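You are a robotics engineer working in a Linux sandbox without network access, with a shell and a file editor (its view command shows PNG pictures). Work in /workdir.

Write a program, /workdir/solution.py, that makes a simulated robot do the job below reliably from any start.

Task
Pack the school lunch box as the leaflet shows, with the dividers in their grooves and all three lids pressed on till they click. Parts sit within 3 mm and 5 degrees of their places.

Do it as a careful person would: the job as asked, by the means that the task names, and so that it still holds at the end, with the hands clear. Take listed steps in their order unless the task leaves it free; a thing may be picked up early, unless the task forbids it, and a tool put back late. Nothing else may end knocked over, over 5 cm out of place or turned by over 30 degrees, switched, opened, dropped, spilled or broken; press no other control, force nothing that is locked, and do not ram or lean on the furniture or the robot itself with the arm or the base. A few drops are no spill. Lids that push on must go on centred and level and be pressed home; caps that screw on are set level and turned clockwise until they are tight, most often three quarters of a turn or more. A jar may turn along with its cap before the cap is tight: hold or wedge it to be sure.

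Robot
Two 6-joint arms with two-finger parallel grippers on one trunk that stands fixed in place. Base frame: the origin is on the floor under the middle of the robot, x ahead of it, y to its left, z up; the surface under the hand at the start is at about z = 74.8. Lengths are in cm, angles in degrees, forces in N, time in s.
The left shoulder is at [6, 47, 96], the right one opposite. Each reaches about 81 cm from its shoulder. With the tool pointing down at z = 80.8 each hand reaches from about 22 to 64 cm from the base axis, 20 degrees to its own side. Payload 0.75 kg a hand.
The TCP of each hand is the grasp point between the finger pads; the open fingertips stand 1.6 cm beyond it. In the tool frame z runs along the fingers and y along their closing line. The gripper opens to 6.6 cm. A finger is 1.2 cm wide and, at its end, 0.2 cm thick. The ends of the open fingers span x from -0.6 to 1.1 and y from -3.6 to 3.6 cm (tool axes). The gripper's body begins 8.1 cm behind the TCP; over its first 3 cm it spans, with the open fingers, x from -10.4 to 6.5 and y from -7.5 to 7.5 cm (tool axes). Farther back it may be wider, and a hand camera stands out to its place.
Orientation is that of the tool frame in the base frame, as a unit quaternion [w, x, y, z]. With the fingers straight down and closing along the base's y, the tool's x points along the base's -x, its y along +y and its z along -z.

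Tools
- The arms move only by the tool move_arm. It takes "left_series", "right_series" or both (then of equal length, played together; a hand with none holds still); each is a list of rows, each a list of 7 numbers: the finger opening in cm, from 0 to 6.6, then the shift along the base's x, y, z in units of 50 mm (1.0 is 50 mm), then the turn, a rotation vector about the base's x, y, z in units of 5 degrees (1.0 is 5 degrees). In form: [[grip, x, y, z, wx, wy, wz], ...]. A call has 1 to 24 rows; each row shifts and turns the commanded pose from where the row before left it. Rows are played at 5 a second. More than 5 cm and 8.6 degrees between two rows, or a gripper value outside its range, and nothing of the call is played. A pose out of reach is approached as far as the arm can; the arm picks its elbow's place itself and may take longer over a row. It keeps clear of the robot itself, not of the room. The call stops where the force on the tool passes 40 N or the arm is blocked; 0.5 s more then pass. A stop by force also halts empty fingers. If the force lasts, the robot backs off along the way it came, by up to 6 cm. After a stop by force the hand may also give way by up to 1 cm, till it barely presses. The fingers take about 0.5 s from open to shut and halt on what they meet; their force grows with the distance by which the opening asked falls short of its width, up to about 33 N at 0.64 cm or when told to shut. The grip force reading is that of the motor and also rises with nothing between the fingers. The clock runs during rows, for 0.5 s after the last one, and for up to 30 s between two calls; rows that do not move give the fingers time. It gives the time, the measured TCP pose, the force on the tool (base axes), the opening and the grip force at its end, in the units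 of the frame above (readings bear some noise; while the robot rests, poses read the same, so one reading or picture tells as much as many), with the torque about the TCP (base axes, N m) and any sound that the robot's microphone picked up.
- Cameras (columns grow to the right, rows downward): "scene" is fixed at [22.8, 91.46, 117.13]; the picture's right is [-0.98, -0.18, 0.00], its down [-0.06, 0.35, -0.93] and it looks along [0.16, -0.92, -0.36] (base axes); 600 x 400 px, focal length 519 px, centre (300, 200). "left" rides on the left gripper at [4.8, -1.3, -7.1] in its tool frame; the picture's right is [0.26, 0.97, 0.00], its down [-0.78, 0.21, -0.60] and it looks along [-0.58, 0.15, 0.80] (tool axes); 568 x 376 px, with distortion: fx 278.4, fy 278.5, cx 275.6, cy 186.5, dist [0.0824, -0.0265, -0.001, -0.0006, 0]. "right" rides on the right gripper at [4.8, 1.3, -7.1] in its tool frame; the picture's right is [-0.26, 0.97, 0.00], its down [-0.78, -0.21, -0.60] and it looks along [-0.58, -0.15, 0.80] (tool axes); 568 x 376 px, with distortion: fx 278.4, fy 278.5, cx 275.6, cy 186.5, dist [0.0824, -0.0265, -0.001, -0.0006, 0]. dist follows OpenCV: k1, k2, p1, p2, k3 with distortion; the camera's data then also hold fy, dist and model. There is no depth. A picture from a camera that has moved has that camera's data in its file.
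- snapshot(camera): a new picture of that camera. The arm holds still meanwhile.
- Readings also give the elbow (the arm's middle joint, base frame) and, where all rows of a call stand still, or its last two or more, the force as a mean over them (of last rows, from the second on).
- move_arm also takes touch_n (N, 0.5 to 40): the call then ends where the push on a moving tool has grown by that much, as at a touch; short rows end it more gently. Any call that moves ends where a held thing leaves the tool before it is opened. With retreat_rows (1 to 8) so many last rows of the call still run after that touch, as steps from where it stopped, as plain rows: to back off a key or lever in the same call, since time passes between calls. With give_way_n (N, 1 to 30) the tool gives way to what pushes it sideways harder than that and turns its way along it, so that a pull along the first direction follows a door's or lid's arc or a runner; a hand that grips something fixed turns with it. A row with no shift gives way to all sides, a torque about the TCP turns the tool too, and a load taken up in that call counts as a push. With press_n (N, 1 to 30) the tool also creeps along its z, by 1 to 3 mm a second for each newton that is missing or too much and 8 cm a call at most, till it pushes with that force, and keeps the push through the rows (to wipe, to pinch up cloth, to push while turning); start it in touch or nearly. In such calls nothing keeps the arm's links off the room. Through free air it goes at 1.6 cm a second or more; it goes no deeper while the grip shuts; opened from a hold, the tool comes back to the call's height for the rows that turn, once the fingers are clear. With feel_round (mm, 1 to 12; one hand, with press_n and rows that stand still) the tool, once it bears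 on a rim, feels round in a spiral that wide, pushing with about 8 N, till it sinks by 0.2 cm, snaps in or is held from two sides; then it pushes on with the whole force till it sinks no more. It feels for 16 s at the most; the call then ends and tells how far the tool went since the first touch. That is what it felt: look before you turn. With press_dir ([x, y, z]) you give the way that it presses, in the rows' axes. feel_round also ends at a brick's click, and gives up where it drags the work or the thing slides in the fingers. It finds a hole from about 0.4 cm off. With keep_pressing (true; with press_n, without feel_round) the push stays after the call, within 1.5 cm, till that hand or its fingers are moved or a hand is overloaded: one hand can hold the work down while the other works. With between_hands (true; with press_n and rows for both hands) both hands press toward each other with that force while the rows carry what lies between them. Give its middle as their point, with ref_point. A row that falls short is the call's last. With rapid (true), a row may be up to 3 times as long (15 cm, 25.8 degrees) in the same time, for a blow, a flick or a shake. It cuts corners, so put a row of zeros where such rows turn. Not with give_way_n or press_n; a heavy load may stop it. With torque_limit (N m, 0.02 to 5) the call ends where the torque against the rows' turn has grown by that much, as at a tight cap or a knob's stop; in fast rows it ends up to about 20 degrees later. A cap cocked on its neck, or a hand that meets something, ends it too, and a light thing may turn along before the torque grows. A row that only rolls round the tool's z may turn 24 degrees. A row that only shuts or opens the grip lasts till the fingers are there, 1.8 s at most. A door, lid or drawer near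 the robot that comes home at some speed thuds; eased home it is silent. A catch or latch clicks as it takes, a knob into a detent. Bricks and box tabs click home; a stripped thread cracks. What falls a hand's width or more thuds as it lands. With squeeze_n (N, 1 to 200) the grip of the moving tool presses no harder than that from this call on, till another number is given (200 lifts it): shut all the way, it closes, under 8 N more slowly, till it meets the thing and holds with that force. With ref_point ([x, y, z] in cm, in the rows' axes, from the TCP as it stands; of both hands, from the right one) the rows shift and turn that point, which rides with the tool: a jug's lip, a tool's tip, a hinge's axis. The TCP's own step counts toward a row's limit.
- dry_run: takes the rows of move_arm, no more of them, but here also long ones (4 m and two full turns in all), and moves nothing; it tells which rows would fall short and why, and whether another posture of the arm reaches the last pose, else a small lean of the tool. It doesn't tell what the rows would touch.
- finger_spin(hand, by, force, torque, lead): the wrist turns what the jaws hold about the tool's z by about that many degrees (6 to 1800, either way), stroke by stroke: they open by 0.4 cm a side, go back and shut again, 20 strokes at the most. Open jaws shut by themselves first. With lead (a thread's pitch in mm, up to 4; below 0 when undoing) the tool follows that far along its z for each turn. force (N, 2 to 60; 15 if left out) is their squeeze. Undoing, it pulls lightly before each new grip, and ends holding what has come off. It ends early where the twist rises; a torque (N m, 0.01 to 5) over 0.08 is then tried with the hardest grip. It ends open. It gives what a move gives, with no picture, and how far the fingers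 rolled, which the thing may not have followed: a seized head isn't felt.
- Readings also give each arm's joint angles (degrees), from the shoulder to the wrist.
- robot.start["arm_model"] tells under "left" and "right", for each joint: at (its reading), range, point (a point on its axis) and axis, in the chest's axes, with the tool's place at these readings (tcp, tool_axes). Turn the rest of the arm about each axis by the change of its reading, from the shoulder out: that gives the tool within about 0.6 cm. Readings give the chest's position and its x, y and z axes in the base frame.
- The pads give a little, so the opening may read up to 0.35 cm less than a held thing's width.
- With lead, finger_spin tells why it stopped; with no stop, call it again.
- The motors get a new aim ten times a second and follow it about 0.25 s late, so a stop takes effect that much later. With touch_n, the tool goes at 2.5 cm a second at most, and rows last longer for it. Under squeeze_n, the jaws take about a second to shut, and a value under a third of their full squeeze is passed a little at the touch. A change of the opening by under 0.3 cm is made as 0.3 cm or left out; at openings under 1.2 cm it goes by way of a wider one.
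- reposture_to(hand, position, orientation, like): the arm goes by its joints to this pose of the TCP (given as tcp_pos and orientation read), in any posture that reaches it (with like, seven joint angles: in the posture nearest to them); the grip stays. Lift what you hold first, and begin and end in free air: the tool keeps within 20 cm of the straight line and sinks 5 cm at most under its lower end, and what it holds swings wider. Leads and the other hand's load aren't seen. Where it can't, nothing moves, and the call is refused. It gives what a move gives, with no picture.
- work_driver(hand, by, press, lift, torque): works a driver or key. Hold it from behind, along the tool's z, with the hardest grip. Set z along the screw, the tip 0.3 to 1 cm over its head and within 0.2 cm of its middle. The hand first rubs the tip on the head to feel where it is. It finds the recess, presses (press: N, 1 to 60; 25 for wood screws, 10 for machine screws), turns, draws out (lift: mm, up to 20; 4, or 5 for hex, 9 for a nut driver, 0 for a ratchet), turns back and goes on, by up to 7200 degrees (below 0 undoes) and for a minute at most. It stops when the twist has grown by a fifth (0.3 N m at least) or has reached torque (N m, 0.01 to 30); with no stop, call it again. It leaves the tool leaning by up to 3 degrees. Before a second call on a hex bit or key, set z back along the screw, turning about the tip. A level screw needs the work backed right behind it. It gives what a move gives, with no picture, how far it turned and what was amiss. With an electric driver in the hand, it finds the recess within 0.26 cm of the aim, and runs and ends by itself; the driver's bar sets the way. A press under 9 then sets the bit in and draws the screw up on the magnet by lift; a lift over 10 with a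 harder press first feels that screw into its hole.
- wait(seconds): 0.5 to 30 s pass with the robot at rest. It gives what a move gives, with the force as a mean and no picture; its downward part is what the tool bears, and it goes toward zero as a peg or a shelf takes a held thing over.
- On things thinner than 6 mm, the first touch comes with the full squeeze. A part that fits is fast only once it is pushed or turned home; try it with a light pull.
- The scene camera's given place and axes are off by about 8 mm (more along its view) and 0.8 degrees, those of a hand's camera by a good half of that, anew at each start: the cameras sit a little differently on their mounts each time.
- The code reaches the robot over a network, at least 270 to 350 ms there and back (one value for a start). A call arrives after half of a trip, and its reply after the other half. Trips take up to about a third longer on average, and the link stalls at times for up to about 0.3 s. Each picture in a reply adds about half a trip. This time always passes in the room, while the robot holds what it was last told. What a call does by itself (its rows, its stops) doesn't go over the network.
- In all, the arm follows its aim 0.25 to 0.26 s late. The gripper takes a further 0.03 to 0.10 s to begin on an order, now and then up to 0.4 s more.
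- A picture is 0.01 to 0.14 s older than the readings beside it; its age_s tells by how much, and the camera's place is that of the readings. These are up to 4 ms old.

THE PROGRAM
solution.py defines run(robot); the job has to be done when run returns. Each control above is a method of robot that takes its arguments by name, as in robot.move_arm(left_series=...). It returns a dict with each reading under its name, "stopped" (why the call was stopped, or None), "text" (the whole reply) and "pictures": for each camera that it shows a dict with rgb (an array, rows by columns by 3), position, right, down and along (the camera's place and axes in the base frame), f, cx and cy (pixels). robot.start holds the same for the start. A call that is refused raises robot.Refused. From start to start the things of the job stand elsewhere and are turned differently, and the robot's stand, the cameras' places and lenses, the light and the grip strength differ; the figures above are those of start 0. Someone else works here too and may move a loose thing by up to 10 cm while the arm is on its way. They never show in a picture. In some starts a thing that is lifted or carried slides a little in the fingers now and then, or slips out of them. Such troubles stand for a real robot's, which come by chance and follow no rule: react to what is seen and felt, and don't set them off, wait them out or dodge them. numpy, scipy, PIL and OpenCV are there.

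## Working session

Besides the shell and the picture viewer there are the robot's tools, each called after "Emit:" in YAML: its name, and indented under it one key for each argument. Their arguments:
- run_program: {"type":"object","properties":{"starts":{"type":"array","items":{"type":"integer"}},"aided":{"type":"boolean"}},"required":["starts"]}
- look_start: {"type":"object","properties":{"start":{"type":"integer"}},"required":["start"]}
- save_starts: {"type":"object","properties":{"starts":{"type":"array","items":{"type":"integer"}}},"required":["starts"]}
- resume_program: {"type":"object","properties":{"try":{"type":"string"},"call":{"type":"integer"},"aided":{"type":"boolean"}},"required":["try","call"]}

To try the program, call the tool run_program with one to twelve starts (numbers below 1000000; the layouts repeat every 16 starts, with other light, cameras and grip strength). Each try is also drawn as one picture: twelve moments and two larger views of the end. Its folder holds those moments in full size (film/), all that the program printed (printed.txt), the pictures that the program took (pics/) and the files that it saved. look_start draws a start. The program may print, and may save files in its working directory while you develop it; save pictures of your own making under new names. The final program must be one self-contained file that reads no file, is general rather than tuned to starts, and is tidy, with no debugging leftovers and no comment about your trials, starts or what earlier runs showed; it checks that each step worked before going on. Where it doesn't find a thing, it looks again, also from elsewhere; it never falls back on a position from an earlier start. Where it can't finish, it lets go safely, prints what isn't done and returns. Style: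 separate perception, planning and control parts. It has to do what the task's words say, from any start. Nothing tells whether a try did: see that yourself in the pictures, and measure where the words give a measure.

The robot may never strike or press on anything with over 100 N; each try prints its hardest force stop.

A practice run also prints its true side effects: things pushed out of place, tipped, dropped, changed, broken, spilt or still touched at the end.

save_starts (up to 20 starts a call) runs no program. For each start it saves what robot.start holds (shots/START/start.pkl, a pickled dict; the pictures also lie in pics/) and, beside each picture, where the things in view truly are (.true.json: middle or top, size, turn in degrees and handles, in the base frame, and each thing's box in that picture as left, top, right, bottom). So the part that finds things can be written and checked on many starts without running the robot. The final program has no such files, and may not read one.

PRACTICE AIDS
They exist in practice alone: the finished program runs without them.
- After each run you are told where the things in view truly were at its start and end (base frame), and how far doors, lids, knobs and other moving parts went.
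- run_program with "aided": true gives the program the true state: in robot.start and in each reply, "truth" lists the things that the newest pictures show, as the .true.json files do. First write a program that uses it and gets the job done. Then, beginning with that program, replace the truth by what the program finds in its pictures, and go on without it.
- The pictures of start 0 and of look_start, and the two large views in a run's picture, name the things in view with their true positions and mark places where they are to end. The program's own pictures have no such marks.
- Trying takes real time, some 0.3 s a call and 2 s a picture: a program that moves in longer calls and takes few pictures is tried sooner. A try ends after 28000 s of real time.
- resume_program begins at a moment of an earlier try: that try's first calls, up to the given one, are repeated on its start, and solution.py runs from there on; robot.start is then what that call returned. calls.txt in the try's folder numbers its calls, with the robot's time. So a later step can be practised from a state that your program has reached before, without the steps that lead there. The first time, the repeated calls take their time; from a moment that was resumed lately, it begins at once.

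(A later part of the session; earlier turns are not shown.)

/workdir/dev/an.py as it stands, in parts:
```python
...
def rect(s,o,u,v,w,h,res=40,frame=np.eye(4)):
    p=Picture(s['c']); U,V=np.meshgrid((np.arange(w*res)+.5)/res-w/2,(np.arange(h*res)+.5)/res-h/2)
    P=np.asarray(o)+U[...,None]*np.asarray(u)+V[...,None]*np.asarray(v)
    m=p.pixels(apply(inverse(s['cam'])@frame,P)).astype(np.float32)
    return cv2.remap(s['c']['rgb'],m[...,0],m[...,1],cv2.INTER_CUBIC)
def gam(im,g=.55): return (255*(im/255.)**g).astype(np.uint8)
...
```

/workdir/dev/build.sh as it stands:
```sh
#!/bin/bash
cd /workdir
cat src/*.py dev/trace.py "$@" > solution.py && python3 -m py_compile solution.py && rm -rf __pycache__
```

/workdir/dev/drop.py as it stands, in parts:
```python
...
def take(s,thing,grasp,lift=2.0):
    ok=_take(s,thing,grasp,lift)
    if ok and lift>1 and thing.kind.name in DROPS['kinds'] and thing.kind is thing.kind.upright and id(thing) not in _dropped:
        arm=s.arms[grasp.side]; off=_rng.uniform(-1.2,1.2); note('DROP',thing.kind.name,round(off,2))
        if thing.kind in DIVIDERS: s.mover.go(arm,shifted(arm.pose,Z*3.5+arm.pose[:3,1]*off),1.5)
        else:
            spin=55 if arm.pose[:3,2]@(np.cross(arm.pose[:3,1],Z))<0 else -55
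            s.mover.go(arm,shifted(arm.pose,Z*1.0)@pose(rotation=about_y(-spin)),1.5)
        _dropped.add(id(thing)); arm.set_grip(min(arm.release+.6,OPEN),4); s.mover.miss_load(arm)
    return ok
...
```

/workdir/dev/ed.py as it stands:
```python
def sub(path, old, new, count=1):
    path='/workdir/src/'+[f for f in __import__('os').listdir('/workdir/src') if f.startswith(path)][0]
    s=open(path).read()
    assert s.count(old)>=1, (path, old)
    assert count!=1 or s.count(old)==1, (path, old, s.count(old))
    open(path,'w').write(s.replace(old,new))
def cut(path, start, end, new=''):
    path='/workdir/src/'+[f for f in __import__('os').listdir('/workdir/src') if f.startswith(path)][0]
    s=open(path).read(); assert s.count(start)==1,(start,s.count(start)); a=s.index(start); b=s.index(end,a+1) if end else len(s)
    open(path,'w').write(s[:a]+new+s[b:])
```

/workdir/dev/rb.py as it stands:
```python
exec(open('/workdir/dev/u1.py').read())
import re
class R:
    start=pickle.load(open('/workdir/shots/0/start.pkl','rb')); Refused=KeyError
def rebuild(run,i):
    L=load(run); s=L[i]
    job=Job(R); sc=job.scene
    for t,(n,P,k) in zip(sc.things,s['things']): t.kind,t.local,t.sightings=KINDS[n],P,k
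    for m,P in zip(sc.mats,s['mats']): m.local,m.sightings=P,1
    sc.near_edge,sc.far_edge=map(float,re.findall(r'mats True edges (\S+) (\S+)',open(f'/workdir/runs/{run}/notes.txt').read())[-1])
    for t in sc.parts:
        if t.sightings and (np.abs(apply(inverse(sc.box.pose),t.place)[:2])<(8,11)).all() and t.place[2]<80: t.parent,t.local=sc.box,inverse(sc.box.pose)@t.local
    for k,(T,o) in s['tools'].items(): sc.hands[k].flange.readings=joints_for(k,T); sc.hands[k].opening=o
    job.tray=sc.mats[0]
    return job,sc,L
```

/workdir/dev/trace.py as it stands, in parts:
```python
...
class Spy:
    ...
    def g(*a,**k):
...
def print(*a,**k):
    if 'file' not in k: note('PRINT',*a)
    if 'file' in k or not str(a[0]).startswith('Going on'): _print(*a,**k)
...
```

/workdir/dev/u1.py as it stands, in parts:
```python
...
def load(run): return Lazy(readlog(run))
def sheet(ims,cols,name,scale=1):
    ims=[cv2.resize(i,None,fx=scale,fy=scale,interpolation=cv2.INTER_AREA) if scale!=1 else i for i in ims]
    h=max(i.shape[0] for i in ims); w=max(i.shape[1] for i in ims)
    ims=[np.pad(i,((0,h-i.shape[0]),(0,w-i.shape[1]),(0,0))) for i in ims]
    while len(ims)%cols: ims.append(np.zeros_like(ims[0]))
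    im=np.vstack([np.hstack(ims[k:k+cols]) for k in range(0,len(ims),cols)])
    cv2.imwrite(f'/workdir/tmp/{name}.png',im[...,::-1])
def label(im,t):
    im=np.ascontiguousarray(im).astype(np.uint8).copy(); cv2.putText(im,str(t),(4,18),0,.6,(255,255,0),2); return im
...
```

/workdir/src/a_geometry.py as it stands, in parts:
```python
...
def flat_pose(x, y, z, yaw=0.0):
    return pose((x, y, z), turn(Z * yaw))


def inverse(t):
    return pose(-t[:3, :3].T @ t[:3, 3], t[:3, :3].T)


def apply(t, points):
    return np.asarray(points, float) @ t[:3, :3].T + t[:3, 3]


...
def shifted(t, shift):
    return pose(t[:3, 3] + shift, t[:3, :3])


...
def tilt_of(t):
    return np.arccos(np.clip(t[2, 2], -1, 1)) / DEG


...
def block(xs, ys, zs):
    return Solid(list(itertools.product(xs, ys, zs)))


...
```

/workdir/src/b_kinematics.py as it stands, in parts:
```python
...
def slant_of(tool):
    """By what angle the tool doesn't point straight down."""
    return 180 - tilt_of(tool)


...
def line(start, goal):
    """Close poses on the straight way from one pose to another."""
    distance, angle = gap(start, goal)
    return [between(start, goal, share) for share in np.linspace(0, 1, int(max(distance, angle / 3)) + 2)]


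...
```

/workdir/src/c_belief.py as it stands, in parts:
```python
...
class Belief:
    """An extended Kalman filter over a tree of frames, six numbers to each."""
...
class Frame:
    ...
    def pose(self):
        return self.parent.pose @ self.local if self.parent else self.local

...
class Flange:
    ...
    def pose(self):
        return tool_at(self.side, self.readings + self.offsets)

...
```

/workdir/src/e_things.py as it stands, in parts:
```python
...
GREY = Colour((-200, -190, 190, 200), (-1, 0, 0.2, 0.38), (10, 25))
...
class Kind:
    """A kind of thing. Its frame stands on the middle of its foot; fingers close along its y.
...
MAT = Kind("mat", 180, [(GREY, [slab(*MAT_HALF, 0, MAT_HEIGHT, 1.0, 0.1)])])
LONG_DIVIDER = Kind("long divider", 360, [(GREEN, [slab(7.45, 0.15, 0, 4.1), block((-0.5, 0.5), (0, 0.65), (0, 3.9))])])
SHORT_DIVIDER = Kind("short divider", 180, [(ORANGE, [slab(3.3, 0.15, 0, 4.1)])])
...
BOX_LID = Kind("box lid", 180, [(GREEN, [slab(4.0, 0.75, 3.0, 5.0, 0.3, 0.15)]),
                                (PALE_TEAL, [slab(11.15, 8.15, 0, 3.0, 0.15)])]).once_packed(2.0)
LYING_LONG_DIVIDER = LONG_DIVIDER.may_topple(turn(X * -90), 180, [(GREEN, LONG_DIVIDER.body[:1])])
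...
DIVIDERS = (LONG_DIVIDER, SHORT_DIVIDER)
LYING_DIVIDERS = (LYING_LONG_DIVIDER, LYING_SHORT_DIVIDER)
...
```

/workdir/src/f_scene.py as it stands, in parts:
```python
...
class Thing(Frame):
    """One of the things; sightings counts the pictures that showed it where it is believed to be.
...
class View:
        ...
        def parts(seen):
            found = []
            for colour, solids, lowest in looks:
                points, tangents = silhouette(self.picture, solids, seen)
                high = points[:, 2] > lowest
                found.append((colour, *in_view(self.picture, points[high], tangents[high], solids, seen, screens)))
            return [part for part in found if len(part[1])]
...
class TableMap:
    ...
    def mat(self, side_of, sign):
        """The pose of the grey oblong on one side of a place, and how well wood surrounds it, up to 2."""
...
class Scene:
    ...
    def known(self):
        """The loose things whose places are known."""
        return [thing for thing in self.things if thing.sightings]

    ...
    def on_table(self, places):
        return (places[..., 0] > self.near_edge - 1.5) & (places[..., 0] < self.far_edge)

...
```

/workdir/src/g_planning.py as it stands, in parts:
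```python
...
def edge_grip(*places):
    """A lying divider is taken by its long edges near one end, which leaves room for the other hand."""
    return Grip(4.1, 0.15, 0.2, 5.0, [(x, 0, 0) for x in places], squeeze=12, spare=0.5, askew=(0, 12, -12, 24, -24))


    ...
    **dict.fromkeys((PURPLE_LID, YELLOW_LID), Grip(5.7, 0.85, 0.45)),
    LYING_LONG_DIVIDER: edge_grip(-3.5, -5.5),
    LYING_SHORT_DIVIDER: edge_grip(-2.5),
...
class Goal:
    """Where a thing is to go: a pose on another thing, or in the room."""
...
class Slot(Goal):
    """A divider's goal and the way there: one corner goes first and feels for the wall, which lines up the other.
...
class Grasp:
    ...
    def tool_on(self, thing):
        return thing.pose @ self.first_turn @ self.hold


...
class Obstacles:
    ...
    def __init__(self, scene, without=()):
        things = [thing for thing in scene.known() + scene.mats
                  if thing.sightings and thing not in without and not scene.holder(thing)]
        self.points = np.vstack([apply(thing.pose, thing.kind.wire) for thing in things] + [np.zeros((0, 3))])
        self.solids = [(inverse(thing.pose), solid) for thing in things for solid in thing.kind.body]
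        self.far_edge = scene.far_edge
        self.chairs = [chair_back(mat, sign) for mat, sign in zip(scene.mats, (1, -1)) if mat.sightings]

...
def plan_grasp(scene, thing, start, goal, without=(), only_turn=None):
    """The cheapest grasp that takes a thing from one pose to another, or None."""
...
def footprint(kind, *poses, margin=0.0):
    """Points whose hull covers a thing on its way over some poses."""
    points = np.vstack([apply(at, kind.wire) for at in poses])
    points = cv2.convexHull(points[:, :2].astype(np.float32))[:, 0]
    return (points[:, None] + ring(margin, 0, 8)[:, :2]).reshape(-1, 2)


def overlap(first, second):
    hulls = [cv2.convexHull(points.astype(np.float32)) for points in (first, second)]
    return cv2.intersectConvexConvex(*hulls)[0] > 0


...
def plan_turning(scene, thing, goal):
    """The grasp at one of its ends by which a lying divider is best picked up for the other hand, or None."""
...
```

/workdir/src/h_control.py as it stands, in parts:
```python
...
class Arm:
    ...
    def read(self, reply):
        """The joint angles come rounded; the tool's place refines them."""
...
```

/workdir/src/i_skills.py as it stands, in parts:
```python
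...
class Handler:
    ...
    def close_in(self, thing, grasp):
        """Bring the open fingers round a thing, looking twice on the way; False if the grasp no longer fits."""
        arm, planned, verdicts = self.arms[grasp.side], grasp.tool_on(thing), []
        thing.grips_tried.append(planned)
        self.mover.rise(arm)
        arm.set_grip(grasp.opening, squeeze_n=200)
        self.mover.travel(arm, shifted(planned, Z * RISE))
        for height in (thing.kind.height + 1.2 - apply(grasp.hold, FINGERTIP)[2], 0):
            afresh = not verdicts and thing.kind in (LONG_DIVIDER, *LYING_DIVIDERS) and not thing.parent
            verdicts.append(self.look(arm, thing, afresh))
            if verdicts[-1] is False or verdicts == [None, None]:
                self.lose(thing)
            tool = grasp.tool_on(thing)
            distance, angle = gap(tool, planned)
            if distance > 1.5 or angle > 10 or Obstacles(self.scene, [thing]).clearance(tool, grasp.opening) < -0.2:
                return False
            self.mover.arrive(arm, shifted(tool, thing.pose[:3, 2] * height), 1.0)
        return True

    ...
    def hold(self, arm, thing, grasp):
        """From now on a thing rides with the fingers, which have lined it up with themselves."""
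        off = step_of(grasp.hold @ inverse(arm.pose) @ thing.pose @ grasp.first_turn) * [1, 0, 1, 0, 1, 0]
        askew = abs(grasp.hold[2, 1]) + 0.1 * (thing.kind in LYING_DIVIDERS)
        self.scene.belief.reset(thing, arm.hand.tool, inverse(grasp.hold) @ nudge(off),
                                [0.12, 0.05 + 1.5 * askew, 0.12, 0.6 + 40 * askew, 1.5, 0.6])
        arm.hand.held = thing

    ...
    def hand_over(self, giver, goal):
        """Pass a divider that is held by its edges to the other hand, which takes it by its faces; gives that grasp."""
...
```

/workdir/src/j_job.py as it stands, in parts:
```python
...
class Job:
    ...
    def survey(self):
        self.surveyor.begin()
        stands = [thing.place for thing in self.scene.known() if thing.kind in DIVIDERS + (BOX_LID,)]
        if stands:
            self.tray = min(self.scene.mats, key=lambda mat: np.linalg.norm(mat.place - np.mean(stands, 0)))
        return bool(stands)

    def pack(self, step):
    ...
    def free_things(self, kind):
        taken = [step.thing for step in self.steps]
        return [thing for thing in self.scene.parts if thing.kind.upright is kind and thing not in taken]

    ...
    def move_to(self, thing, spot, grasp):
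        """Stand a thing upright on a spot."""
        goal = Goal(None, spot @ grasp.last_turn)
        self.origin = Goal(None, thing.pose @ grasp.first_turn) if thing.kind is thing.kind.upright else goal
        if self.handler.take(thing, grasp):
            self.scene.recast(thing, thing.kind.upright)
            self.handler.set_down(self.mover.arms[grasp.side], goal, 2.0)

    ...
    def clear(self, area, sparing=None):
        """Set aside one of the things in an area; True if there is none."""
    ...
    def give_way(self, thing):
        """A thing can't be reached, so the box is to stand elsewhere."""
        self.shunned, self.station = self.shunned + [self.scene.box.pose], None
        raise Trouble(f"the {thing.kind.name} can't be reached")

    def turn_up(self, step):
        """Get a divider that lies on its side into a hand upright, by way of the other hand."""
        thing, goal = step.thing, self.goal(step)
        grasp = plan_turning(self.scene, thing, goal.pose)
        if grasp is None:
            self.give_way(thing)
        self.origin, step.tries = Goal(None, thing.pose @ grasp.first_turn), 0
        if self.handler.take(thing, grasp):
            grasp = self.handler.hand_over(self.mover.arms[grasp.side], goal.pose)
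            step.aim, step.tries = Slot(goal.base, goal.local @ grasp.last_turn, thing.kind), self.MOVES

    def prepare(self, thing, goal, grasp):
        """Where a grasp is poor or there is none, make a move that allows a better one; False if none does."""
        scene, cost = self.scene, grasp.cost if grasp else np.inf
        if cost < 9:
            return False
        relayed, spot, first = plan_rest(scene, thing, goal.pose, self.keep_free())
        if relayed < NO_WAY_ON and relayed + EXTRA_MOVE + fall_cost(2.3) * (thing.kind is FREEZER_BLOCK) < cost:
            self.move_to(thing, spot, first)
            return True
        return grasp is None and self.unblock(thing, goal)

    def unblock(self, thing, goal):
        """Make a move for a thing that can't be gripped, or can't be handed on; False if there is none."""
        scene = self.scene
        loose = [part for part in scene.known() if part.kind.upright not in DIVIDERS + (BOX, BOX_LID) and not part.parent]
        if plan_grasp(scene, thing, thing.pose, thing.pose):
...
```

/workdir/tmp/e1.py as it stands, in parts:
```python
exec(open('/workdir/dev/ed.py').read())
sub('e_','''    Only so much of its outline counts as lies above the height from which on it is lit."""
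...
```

View /workdir/tmp/a.png

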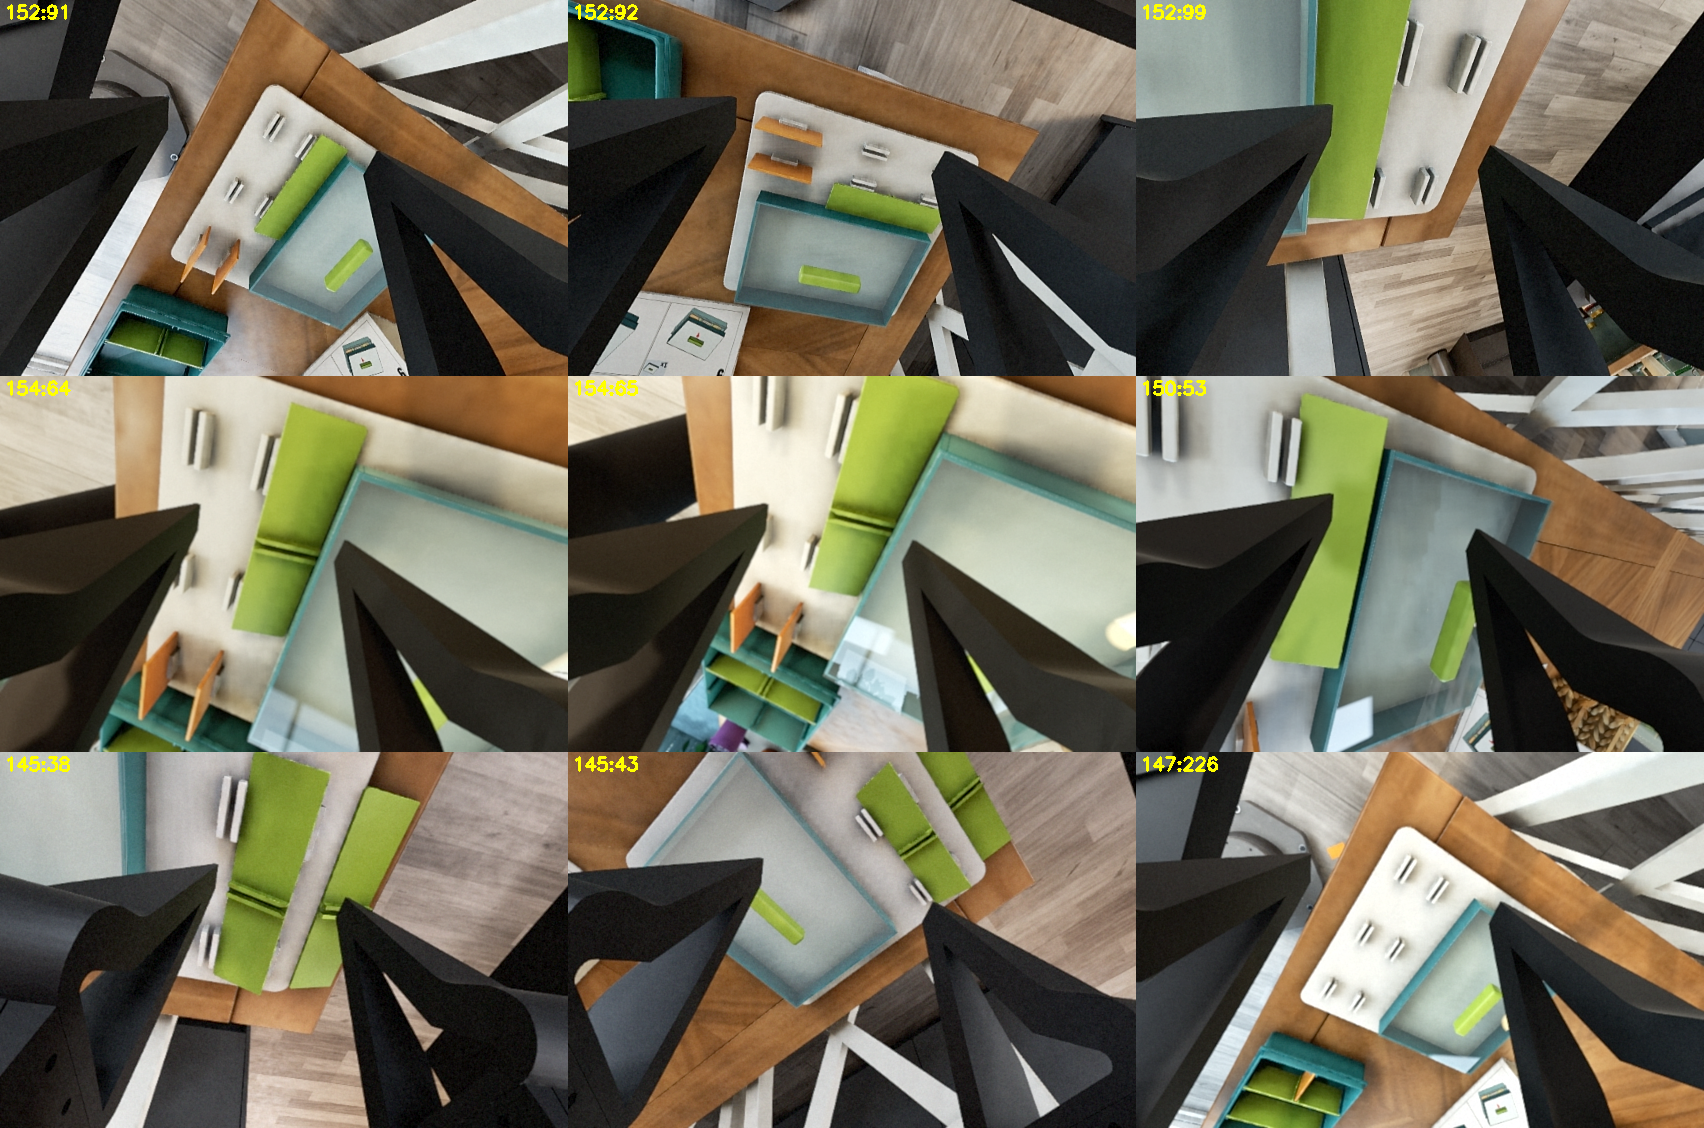

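```bash
cd /workdir; cat > dev/h3.py <<'EOF'
exec(open('/workdir/dev/u1.py').read())
L=load('023_start147'); 
F=flat_pose(34.1,39.1,76,-2)
ims=[]
for i in (226,227,228,229,230,231):
  s=L[i]
  for z in (0.0,):
    im=gam(rect(s,(2,-5,z),Y*-1,X*-1,30,14,res=28,frame=F),.9).copy()
    for k in range(-14,15):
        u=int((15-5-k)*28); cv2.line(im,(u,0),(u,14 if k%5 else 30),(255,0,0),1)
    ims.append(label(im,f'{i} cam{apply(inverse(F),s["cam"][:3,3]).round()}'))
sheet(ims,2,'a')
EOF
python3 dev/h3.py
```

```text
(no output)
```

View /workdir/tmp/a.png

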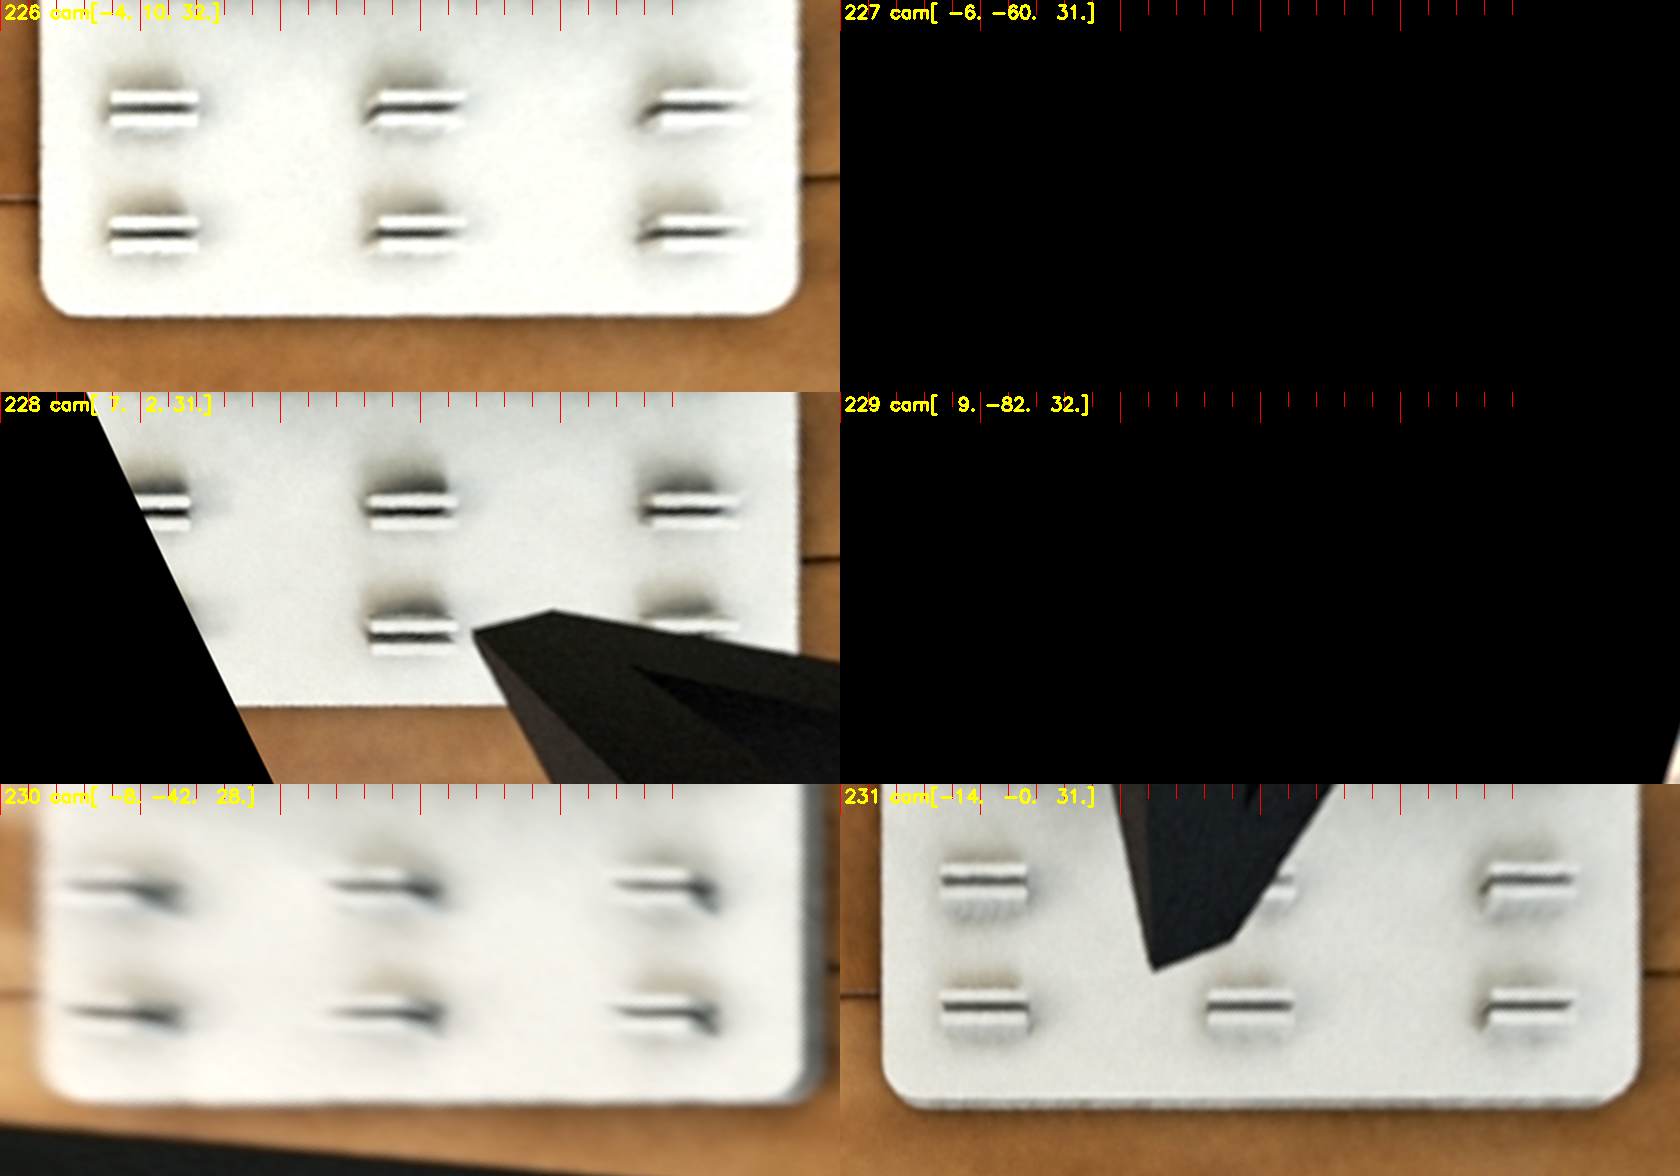

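```bash
cd /workdir; sed -n 140,481p src/f_scene.py
```

```text
            apart = np.linalg.norm(scored[:, :2] - best[-1][:2], axis=1) > 3.5 * step
            scored = scored[apart | (np.abs(wrap(scored[:, 3] - best[-1][3], 180)) > 50)]
        return [flat_pose(*row[:4]) for row in best]


def grid_step(kind):
    return max(0.6, kind.radius / 12)


class TableMap:
    """The table from above as the pictures show it: wood counts for one, grey for minus one."""
    CELL = 0.5

    def __init__(self):
        self.xs, self.ys = np.arange(10, 85, self.CELL), np.arange(-70, 80, self.CELL)
        self.points = np.stack(np.meshgrid(self.xs, self.ys, [TABLE + 0.8], indexing="ij"), -1)[:, :, 0]
        self.votes, self.weights = np.zeros((2, len(self.xs), len(self.ys)))

    def add(self, view):
        picture, ahead = view.picture, apply(inverse(view.camera.pose), self.points)
        pixels = picture.pixels(ahead)
        clear = picture.inside(pixels) & (ahead[..., 2] > 5)
        clear &= ~hidden(ahead / np.maximum(ahead[..., 2:], 1), ahead[..., 2], view.screens())
        weights = clear * ((view.camera.pose[2, 3] - TABLE) / np.linalg.norm(ahead, axis=-1)) ** 6
        self.votes += weights * (sample(picture.mask(WOOD), pixels) - sample(picture.mask(GREY), pixels))
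        self.weights += weights

    @property
    def wood(self):
        return (self.votes / (self.weights + 0.02)).astype(np.float32)

    def mat(self, side_of, sign):
        """The pose of the grey oblong on one side of a place, and how well wood surrounds it, up to 2."""
        offsets = np.arange(-40, 41) * self.CELL
        grid = np.stack(np.meshgrid(offsets, offsets, indexing="ij"), -1)
        allowed = (np.abs(self.xs - side_of[0])[:, None] < 20) & (np.abs(sign * (self.ys - side_of[1]) - 35) < 15)
        found = []
        for yaw in np.arange(-8, 8.1, 1.0):
            beyond = (np.abs(grid @ about_z(yaw)[:2, :2]) - MAT_HALF).max(-1)
            outer, inner = np.interp(beyond, [0, 0.4, 3], [0, 1, 0]), np.interp(beyond, [-3, -0.4, 0], [0.05, 1, 0])
            pattern = (outer / outer.sum() - inner / inner.sum()).astype(np.float32)
            scores = cv2.filter2D(self.wood, -1, pattern, borderType=cv2.BORDER_CONSTANT) * allowed
            row, column = np.unravel_index(np.argmax(scores), scores.shape)
            found.append((flat_pose(self.xs[row], self.ys[column], TABLE, yaw), scores[row, column]))
        return max(found, key=lambda entry: entry[1])

    def near_edge(self, mats):
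        """The x at which the wood begins in front of the mats."""
        corners = np.vstack([apply(mat.pose, MAT.foot) for mat in mats])
        span = (self.ys > corners[:, 1].min()) & (self.ys < corners[:, 1].max())
        profile = self.votes[:, span].sum(1) / (self.weights[:, span].sum(1) + 1e-3)
        rises = np.correlate(profile, np.repeat([-1, 1], 5), "same") * (self.xs < corners[:, 0].min())
        return self.xs[np.argmax(rises)] if rises.max() > 2.5 else corners[:, 0].min()


class Scene:
    """Everything that is known about the hands and the things."""
    FLAT = np.array([0.6, 0.6, 0.04, 0.2, 0.2, 5.0])
    LEANING = np.array([0.6, 0.6, 0.3, 4.0, 4.0, 6.0])
    PROPPED = np.array([0.7, 0.7, 1.0, 16.0, 5.0, 6.0])
    IN_GRIP = np.array([0.3, 0.08, 0.3, 1.0, 5.0, 1.0])

    def __init__(self, kinds):
        self.belief = Belief()
        self.hands = {side: Hand(self.belief, side) for side in SIDES}
        self.box = Thing(self.belief, BOX)
        self.mats = [Thing(self.belief, MAT) for _ in range(2)]
        self.parts = [Thing(self.belief, kind) for kind in kinds]
        self.things = [self.box] + self.parts
        self.fittings = {}
        self.near_edge, self.far_edge = 0.0, 85.0

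    def known(self):
        """The loose things whose places are known."""
        return [thing for thing in self.things if thing.sightings]

    def tracked(self):
        return [thing for thing in self.known() if thing not in self.fittings]

    def packed(self):
        return [thing for thing in self.known() if thing.parent and not self.holder(thing)]

    def holder(self, thing):
        return next((hand for hand in self.hands.values() if hand.held is thing), None)

    def free_sides(self):
        return [side for side, hand in self.hands.items() if not hand.held]

    def fix(self, divider, local):
        """A divider sits in its grooves: from now on its top edge counts as a part of the box."""
        self.belief.reset(divider, self.box, local, np.zeros(6))
        colour, solids = divider.kind.looks[0]
        self.fittings[divider] = (colour, [Solid(apply(local, solids[0].corners))])

    def recast(self, thing, kind):
        """Describe a thing by another kind with the same upright one."""
        self.belief.displace(thing, thing.kind.frame @ inverse(kind.frame))
        thing.kind = kind

    def on_table(self, places):
        return (places[..., 0] > self.near_edge - 1.5) & (places[..., 0] < self.far_edge)

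    def settle_mats(self, table_map):
        """Take the two mats and the room to work in from a map; False if it doesn't show them well."""
        found = [table_map.mat(self.box.place, sign) for sign in (1, -1)]
        if min(score for _, score in found) < 0.8:
            return False
        for mat, (at, _) in zip(self.mats, found):
            mat.local, mat.sightings = at, 1
        self.near_edge = table_map.near_edge(self.mats)
        self.far_edge = max(apply(mat.pose, MAT.foot)[:, 0].max() for mat in self.mats) + 3
        return True

    def ground(self, kind, spots):
        """The height at which a thing would stand at each spot."""
        heights = np.full(len(spots), TABLE)
        bases = [(mat, MAT_HALF, MAT_HEIGHT) for mat in self.mats]
        bases += [(self.box, (7.5, 10.5), BOX_LID_SEAT + 0.2 if kind is BOX_LID else BOX_FLOOR)]
        bases += [(part, (7.5, 3.0), BOX_FLOOR + part.kind.height) for part in self.packed()
                  if part.kind is FREEZER_BLOCK and kind is not BOX_LID]
        for base, half, height in bases:
            if base.sightings and base.kind is not kind:
                inside = np.abs(apply(inverse(base.pose), np.c_[spots, heights])[:, :2]) < half
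                heights[inside.all(1)] = TABLE + height
        return heights

    def rests(self, kind, near):
        """The ways a thing may rest near a pose, flat, propped up or leaning on a mat's edge: (pose, sigmas)."""
        spot, yaw = near[:2, 3], yaw_of(near)
        heights = set(self.ground(kind, spot + 0.7 * np.array([[0, 0], [1, 0], [-1, 0], [0, 1], [0, -1]])))
        ways = [(flat_pose(*spot, height, yaw), self.FLAT) for height in heights]
        if kind is not BOX and np.linalg.norm(spot - self.box.place[:2]) < 11:
            ways += [(flat_pose(*spot, max(heights), yaw), self.LEANING)]
        if kind in LYING_DIVIDERS:
            return ways + [(flat_pose(*spot, max(heights) + 1.2, yaw), self.PROPPED)]
        for mat in [mat for mat in self.mats if mat.sightings]:
            local = apply(inverse(mat.pose), near[:3, 3])[:2]
            beyond = np.abs(local) - MAT_HALF
            outward = mat.pose[:3, np.argmax(beyond)] * np.sign(local[np.argmax(beyond)])
            extent = (kind.foot @ about_z(yaw).T @ outward).max()
            if -0.8 < beyond.max() < extent + 0.8:
                angle = np.arctan2(MAT_HEIGHT, max(beyond.max(), 0.3) + extent)
                rotation = turn(np.cross(Z, outward) * angle / DEG) @ about_z(yaw)
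                ways.append((pose((*spot, TABLE + extent * np.sin(angle)), rotation), self.LEANING))
        return ways

    def absorb(self, view, frame, fit, floor, slack=None):
        """Take in a fit. Where it is too surprising, the frame has moved within its slack."""
        rows, values = fit.measurement(inverse(view.camera.pose) @ frame.pose)
        noise = np.eye(len(values)) + rows @ np.diag(np.square(floor)) @ rows.T
        rows = rows @ self.belief.relative(frame, view.camera)
        if slack is not None and self.belief.surprise(rows, values, noise) > 20:
            self.belief.doubt(frame, slack)
        self.belief.update(rows, values, noise)

    @staticmethod
    def floor(kind):
        """How far a fit may be off, whatever the number of its points."""
        return [0.03, 0.03, 0.05] + [1.2 / kind.radius] * 3 if kind.period else [0.04, 0.04, 0.08, 1.0, 1.0, 1.0]

    def appearance(self, thing):
        holder = self.holder(thing)
        if holder and thing.kind.soft:
            return squashed(thing.kind, int(holder.opening * 10 + 1))
        return thing.kind.packed if thing.parent and not holder else thing.kind

    def chances(self, thing):
        """Where else a thing may be and within what slack, to be tried if less than some share of its outline fits."""
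        holder = self.holder(thing)
        if not holder:
            slack = self.PROPPED if thing.kind in LYING_DIVIDERS else self.FLAT
            return [(thing.pose, slack, 0.8)] + [(thing.pose, self.LEANING, 0.6)] * bool(thing.parent)
        swings = [pose(FINGERTIP, about_y(angle)) @ pose(-FINGERTIP) for angle in (12, -12, 24, -24, 36, -36)]
        return [(thing.pose, self.IN_GRIP, 0.8)] + [(holder.tool.pose @ swing @ thing.local, self.IN_GRIP, 0.6)
                                                    for swing in swings]

    def track(self, view, thing):
        """Whether the picture shows a thing about where it is believed to be; None if it can't tell.

        That the box has moved, or a held thing has swung round, is only believed if it fits far better."""
        screens, kind, chances = view.screens(thing), self.appearance(thing), self.chances(thing)
        spread = self.belief.spread(thing, view.camera) + np.diag([0.06, 0.06, 0.06, 0.3, 0.3, 0.3]) ** 2
        fit, needed = view.fit(kind, thing.pose, spread, screens), chances[0][1]
        if fit.expected < (20 if fit.visible > 0.2 else 55):
            return None
        for guess, slack, enough in chances:
            if fit.share < enough:
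                wider = view.fit(kind, guess, spread + np.diag(slack) ** 2, screens)
                leap = np.abs(step_of(inverse(thing.pose) @ guess))
                least = 0.7 + 0.3 * fit.share if thing is self.box or leap.max() > 1 else 0
                if wider.matched > fit.matched / enough + 4 and wider.share > least:
                    fit, needed = wider, slack + leap
        if fit.share < 0.55:
            return False if fit.visible > 0.45 and fit.share < 0.45 else None
        self.absorb(view, thing, fit, self.floor(kind), needed)
        thing.sightings += 1
        return True

    def weigh(self, view, kind, near, screens, visible):
        """Convincing fits of the ways to rest near a pose: (merit, kind, fit, resting pose, its sigmas)."""
        found = []
        for rest, sigmas in self.rests(kind, near):
            for turned in [rest] + [rest @ flat_pose(0, 0, 0, 180)] * (kind.period == 360):
                blur = view.blur(turned)
                fit = view.fit(kind, turned, blur + np.diag(sigmas) ** 2, screens)
                step = step_of(inverse(turned) @ view.camera.pose @ fit.pose)
                strain = step @ np.linalg.solve(blur + np.diag(sigmas * [3, 3, 1, 1, 1, 3]) ** 2, step)
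                merit = fit.share - 0.01 * strain - 0.02 * (sigmas is not self.FLAT)
                if fit.visible > visible and fit.expected > 20 and merit > 0.68:
                    found.append((merit + 0.1 * min(fit.visible, 1), kind, fit, turned, sigmas))
        return found

    def candidates(self, view, kind, around, radius):
        yaws = np.arange(0, 180, 60 / kind.radius) if kind.period else [0]
        if kind is BOX:
            yaws = np.arange(-40, 41, 8)
        screens, found = view.screens(), []
        wide = np.diag(self.FLAT * [1, 1, 4, 10, 10, 1] * grid_step(kind) / 0.6) ** 2
        for guess in view.guesses(kind, around, radius, yaws):
            rough = view.fit(kind, guess, view.blur(guess) + wide, screens)
            if rough.share > 0.35:
                found += self.weigh(view, kind, view.camera.pose @ rough.pose, screens, 0.5)
        return found

    def adopt(self, view, thing, candidates):
        _, kind, fit, rest, sigmas = max(candidates, key=lambda entry: entry[0])
        self.belief.reset(thing, None, rest, sigmas * [3, 3, 1, 1, 1, 3 * bool(kind.period)])
        self.absorb(view, thing, fit, self.floor(kind))

    def search(self, view, thing, around, radius):
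        """Look for a thing in one picture; True if it is found."""
        sightings, thing.sightings = thing.sightings, 0
        found = [entry for entry in self.candidates(view, thing.kind, around, radius) if not self.taken(thing.kind, entry[3])]
        if found:
            self.adopt(view, thing, found)
        thing.sightings, thing.doubtful = sightings + bool(found), thing is not self.box
        return bool(found)

    def reconsider(self, view, thing):
        """From close by, decide anew which way round a thing is; True if it was seen."""
        found = self.weigh(view, thing.kind, thing.pose, view.screens(thing), 0.3)
        if found:
            self.adopt(view, thing, found)
        return bool(found)

    def follow(self, view, thing):
        """Track a thing, and look round it if it has been moved; None if the picture can't tell."""
        seen = self.track(view, thing)
        if seen is False and not thing.parent:
            return self.search(view, thing, thing.place, 13)
        return seen

    def taken(self, kind, at):
        """Whether a known thing already fills the room that a thing at this pose would need."""
        for other in self.known():
            if kind is BOX and other.parent or kind is BOX_LID and (other.parent or other is self.box):
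                continue
            points = apply(inverse(other.pose) @ at, kind.wire * 0.8 + Z * 0.1 * kind.height)
            middles = np.linalg.norm(apply(at, Z * kind.height / 2) - other.middle)
            if middles < 1.5 or any((solid.distance(points) < 0).any() for solid in other.kind.body):
                return True
        return False

    def locate_fingers(self, hand, pictures):
        """Fit the open fingers: they alone stay dark in pictures from different places."""
        picture = Picture({**pictures[0].data, "rgb": np.sort([picture.rgb for picture in pictures], 0)[-2]})
        points, tangents = finger_edges(hand.opening)
        spread = self.belief.spread(hand.tool, hand.camera) + np.diag([0.15, 0.15, 0.15, 0.1, 0.1, 0.1]) ** 2
        fit = Fit(picture, lambda seen: [(BLACK, *in_view(picture, points, tangents, [], seen, []))],
                  inverse(hand.camera.local), spread)
        if fit.share > 0.6:
            self.absorb(View(self, picture, hand.camera), hand.tool, fit, [0.01, 0.01, 0.02, 0.03, 0.03, 0.03])
        return fit.share > 0.6


class Claim(Thing):
    """A thing as one picture seems to show it, to be borne out by other pictures."""

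    def __init__(self, kind, rest, sigmas):
        super().__init__(Belief(), kind)
        self.belief.reset(self, None, rest, sigmas)
        self.rest, self.sigmas, self.marks = rest, sigmas, []

    @property
    def merit(self):
        """The mean mark without the worst fifth; few marks count for less, and so does having toppled."""
        marks = sorted(self.marks)[(len(self.marks) + 1) // 5:]
        return sum(marks) / (len(marks) + 0.3) - 0.03 * (self.kind is not self.kind.upright)

    def covers(self, kind, rest, sigmas):
        """Whether that would be the same claim again."""
        shift, turned = np.abs(rest - self.rest)[:3, 3], wrap(yaw_of(rest) - yaw_of(self.rest), kind.period or 1)
        return kind is self.kind and sigmas is self.sigmas and (shift < (0.5, 0.5, 0.3)).all() and abs(turned) < 8

    def hear(self, view):
        """Mark how well a view agrees, if it shows the place."""
        blur = view.blur(self.pose)
        fit = view.fit(self.kind, self.pose, self.belief.covariance + blur, view.screens())
        if fit.visible > 0.4 and fit.expected > 20:
            rows, values = fit.measurement(inverse(view.camera.pose) @ self.pose)
            noise = np.eye(len(values)) + rows @ (blur + np.diag(np.square(Scene.floor(self.kind)))) @ rows.T
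            self.marks.append(fit.share - 0.015 * min(self.belief.surprise(rows, values, noise), 20))
            if self.marks[-1] > 0.6:
                self.belief.update(rows, values, noise)
                self.sightings += 1


class Census:
    """Finds some things in several pictures together. The claims that they bear out best win."""

    def __init__(self, scene, things):
        self.scene, self.things = scene, things
        self.views, self.claims = [], []
        for thing in things:
            thing.sightings, thing.doubtful = 0, False

    def add(self, view, around):
        """Take in a frozen view, and place the things anew; True once all of them are certain."""
        for thing in self.things:
            thing.sightings = 0
        for claim in self.claims:
            claim.hear(view)
        self.views.insert(0, view)
        for kind in dict.fromkeys(kind for thing in self.things for kind in thing.kinds()):
            for _, _, _, rest, sigmas in self.scene.candidates(view, kind, around, 35):
                if not any(claim.covers(kind, rest, sigmas) for claim in self.claims):
                    self.claims.append(Claim(kind, rest, sigmas))
                    for witness in self.views:
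                        self.claims[-1].hear(witness)
        return self.settle() == len(self.things)

    def settle(self):
        """Give each thing the best claim that leaves room for the others; how many are certain."""
        certain = 0
        for claim in sorted(self.claims, key=lambda claim: -claim.merit):
            thing = next((thing for thing in self.things if claim.kind in thing.kinds() and not thing.sightings), None)
            if thing and claim.merit > 0.58 and not self.scene.taken(claim.kind, claim.pose):
                sigmas = claim.sigmas * [0.6, 0.6, 1, 1, 1, 0.5 * bool(claim.kind.period)]
                self.scene.belief.reset(thing, None, claim.pose, sigmas)
                thing.kind, thing.sightings = claim.kind, claim.sightings
                certain += claim.sightings > 2 and claim.merit > 0.7
        return certain
```

```bash
cd /workdir; cat > /tmp/e3.py <<'EOF'
exec(open('/workdir/dev/ed.py').read())
sub('i_','''afresh = not verdicts and thing.kind in (LONG_DIVIDER, *LYING_DIVIDERS) and not thing.parent''',
 '''afresh = not verdicts and thing.kind is LONG_DIVIDER and not thing.parent''')
sub('e_','''LONG_DIVIDER = Kind(''','''PEGS = Kind("pair of pegs", 180, [(GREY, [block((-1.5, 1.5), (-0.6, 0.6), (0, 1.5))])])
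LONG_DIVIDER = Kind(''')
sub('f_','''        self.fittings = {}
''','''        self.fittings, self.pegs = {}, []
''')
sub('f_','''    def ground(self, kind, spots):''','''    def settle_pegs(self):
        """The dividers stand in the tray between pegs, which stay when they are gone."""
        for divider in [thing for thing in self.known() if thing.kind in DIVIDERS]:
            for x in (4.6, -4.6) if divider.kind is LONG_DIVIDER else (0,):
                self.pegs.append(Thing(Belief(), PEGS))
                self.pegs[-1].local, self.pegs[-1].sightings = divider.pose @ pose(X * x), 1

    def ground(self, kind, spots):''')
sub('g_','''scene.known() + scene.mats
''','''scene.known() + scene.mats + scene.pegs
''')
sub('g_','edge_grip(-3.5, -5.5)','edge_grip(-2.0, -4.4, -6.7)')
sub('j_','''            self.tray = min(self.scene.mats, key=lambda mat: np.linalg.norm(mat.place - np.mean(stands, 0)))
''','''            self.tray = min(self.scene.mats, key=lambda mat: np.linalg.norm(mat.place - np.mean(stands, 0)))
            self.scene.settle_pegs()
''')
cut('j_','    def turn_up(','    def prepare(','''    def turn_up(self, step):
        """Get a divider that lies on its side into a hand upright, by way of the other hand; or make room for that."""
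        thing, goal = step.thing, self.goal(step)
        if self.ease_lid_off(thing) or not self.clear(footprint(thing.kind, thing.pose, margin=2.0)):
            return
        grasp = plan_turning(self.scene, thing, goal.pose)
        if grasp is None:
            self.give_way(thing)
        self.origin, step.tries = Goal(None, thing.pose @ grasp.first_turn), 0
        if self.handler.take(thing, grasp):
            grasp = self.handler.hand_over(self.mover.arms[grasp.side], goal.pose)
            step.aim, step.tries = Slot(goal.base, goal.local @ grasp.last_turn, thing.kind), self.MOVES

    def ease_lid_off(self, thing):
        """Shift the box lid a little if it leaves no room for a finger beside a thing; False if it stays."""
        (lid,) = self.free_things(BOX_LID)
        if not lid.sightings or not overlap(footprint(BOX_LID, lid.pose), footprint(thing.kind, thing.pose, margin=1.3)):
            return False
        across = lid.pose[:3, 1] * np.sign(lid.pose[:3, 1] @ (lid.place - thing.place))
        spot = shifted(lid.pose, 2.4 * across)
        grasp = self.scene.on_table(spot[:3, 3] + 7 * across) and plan_grasp(self.scene, lid, lid.pose, spot)
        if grasp:
            self.move_to(lid, spot, grasp)
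        return bool(grasp)

''')
EOF
python3 /tmp/e3.py; sed -n 1,158p src/c_belief.py | sed -n 1,110p
```

```text
# =============================================================================
# Perception: what is believed about the arms and the things
# =============================================================================
def carry_step(source, target):
    """The matrix that restates a small step of one pose as a step of another."""
    relative = inverse(target) @ source
    rotation = relative[:3, :3]
    result = np.zeros((6, 6))
    result[:3, :3] = result[3:, 3:] = rotation
    result[:3, 3:] = np.cross(relative[:3, 3], rotation.T).T * DEG
    return result


class Belief:
    """An extended Kalman filter over a tree of frames, six numbers to each."""

    def __init__(self):
        self.frames = []
        self.covariance = np.zeros((0, 0))

    def add(self, frame, sigmas):
        size = len(self.covariance)
        self.frames.append(frame)
        self.covariance = np.pad(self.covariance, (0, 6))
        self.covariance[size:, size:] = np.diag(np.square(sigmas))
        return slice(size, size + 6)

    def doubt(self, frame, sigmas):
        """The frame may have moved by about that much along and about its own axes."""
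        self.covariance[frame.slot, frame.slot] += np.diag(np.square(sigmas))

    def reset(self, frame, parent, local, sigmas):
        """Forget all about a frame and begin anew."""
        self.covariance[frame.slot] = self.covariance[:, frame.slot] = 0
        frame.parent, frame.local = parent, local
        self.doubt(frame, sigmas)

    def fade(self, frame, keep, sigmas):
        """Let a frame's local pose decay toward none at all."""
        frame.local = nudge(keep * step_of(frame.local))
        self.covariance[frame.slot] *= keep
        self.covariance[:, frame.slot] *= keep
        self.doubt(frame, np.sqrt(1 - keep ** 2) * np.asarray(sigmas))

    def attach(self, frame, parent):
        """From now on the frame rides with that parent; None is the room."""
        at = frame.pose
        rows = frame.sensitivity(at) - (parent.sensitivity(at) if parent else 0)
        self.covariance[frame.slot] = rows @ self.covariance
        self.covariance[:, frame.slot] = self.covariance @ rows.T
        frame.parent, frame.local = parent, inverse(parent.pose) @ at if parent else at

    def displace(self, frame, offset):
        """Put a frame elsewhere on the same body."""
        rows = carry_step(np.eye(4), offset)
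        self.covariance[frame.slot] = rows @ self.covariance[frame.slot]
        self.covariance[:, frame.slot] = self.covariance[:, frame.slot] @ rows.T
        frame.local = frame.local @ offset

    def relative(self, frame, viewer):
        """How the state's errors move a frame as seen from another, or in the room."""
        at = frame.pose
        return frame.sensitivity(at) - (viewer.sensitivity(at) if viewer else 0)

    def spread(self, frame, viewer=None):
        rows = self.relative(frame, viewer)
        return rows @ self.covariance @ rows.T

    def surprise(self, rows, misfit, noise):
        return misfit @ np.linalg.solve(rows @ self.covariance @ rows.T + noise, misfit)

    def update(self, rows, misfit, noise):
        shared = self.covariance @ rows.T
        gain = np.linalg.solve(rows @ shared + noise, shared.T).T
        step = gain @ misfit
        covariance = self.covariance - gain @ shared.T
        self.covariance = (covariance + covariance.T) / 2 + np.diag((0.03 * step) ** 2)
        for frame in self.frames:
            frame.correct(step[frame.slot])


class Frame:
    """An uncertain pose, relative to a parent frame or to the room."""

    def __init__(self, belief, parent, local, sigmas):
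        self.belief, self.parent, self.local = belief, parent, local
        self.slot = belief.add(self, sigmas)

    @property
    def pose(self):
        return self.parent.pose @ self.local if self.parent else self.local

    def sensitivity(self, at):
        """How the state's errors move a pose that rides with this frame."""
        rows = self.parent.sensitivity(at) if self.parent else np.zeros((6, len(self.belief.covariance)))
        rows[:, self.slot] += carry_step(self.pose, at)
        return rows

    def correct(self, step):
        self.local = self.local @ nudge(step)


class Flange:
    """The frame at an arm's end: its joints' readings are off by unknown angles."""

    def __init__(self, belief, side):
        self.belief, self.side = belief, side
        self.readings, self.offsets = np.zeros(6), np.zeros(6)
```

```bash
cd /workdir; sed -i 's/_rng.uniform(-1.2,1.2)/_rng.uniform(-.7,.7)/' dev/drop.py; echo "traced(Job,'ease_lid_off',lambda r,*a:note('LIDOFF',r) if r else None,False)" >> dev/drop.py; bash dev/build.sh dev/drop.py; timeout 300 python3 dev/h1.py 022_start154 022_start145 2>&1 | tail -3; cat > dev/h4.py <<'EOF'
exec(open('/workdir/dev/rb.py').read())
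import time
for run,i0,i in (('023_start152',30,93),('023_start154',30,64),('023_start150',29,53),('023_start145',27,44)):
    job,sc,L=rebuild(run,24); sc.settle_pegs(); pegs=sc.pegs; formers=[t.pose for t in sc.parts if t.kind is LONG_DIVIDER]
    job,sc,L=rebuild(run,i); sc.pegs=pegs
    for t in sc.parts[:2]:
        if t.parent: continue
        tr=min(L[i]['truth']['long divider'],key=lambda x:np.linalg.norm(x['centre']-t.place))
        if tr['tilt']<30: continue
        t.kind=LYING_LONG_DIVIDER; t.former=min(formers,key=lambda f:np.linalg.norm(f[:3,3]-t.place))
        lid=job.free_things(BOX_LID)[0]
        near=overlap(footprint(BOX_LID, lid.pose), footprint(t.kind, t.pose, margin=1.3))
        if near:
            across = lid.pose[:3, 1] * np.sign(lid.pose[:3, 1] @ (lid.place - t.place)); spot=shifted(lid.pose,2.4*across)
            print(' lid',plan_grasp(sc,lid,lid.pose,spot).cost); lid.local=spot
        t0=time.time(); gs=[plan_turning(sc,t,job.goal(job.steps[k]).pose) for k in (0,1)]
        print(run,len(pegs),t.place,round(tilt_of(t.pose)),near,[g and (round(g.cost,1),g.hold[:3,3].round(1),round(slant_of(g.tool_on(t)))) for g in gs],round(time.time()-t0))
EOF
timeout 500 python3 dev/h4.py
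```

```text
    t0=time.time(); G=job.goal(job.steps[k]).pose; gr,tool=plan_handover(sc,t,fr,G)
                                                           ~~~~~~~~~~~~~^^^^^^^^^^^
TypeError: plan_handover() missing 1 required positional argument: 'goal'
 lid 0.5035468774405711
023_start152 6 [41.49 38.2  76.92] 8 True [(np.float64(0.7), array([-1.6,  0. ,  1.6]), 8), (np.float64(0.7), array([-1.6,  0. ,  1.6]), 8)] 9
 lid 4.253438345776768
023_start154 6 [46.19 29.85 76.75] 17 True [(np.float64(7.2), array([-1.6,  0. ,  1.6]), 17), (np.float64(5.0), array([-6.5,  0. ,  1.6]), 19)] 6
 lid 0.38425305183833613
023_start150 6 [40.07 41.31 77.45] 29 True [(np.float64(3.7), array([-1.2,  0. ,  1.4]), 32), (np.float64(3.7), array([-1.2,  0. ,  1.4]), 32)] 6
023_start145 6 [36.14 49.07 77.39] 15 False [(np.float64(0.8), array([-1.4,  0. ,  1.5]), 16), (np.float64(0.8), array([-1.6,  0. ,  1.6]), 15)] 6
023_start145 6 [29.58 49.   75.18] 21 False [(np.float64(26.5), array([-6.6,  0.3,  1.6]), 18), (np.float64(26.5), array([-6.6,  0.3,  1.6]), 18)] 7
```

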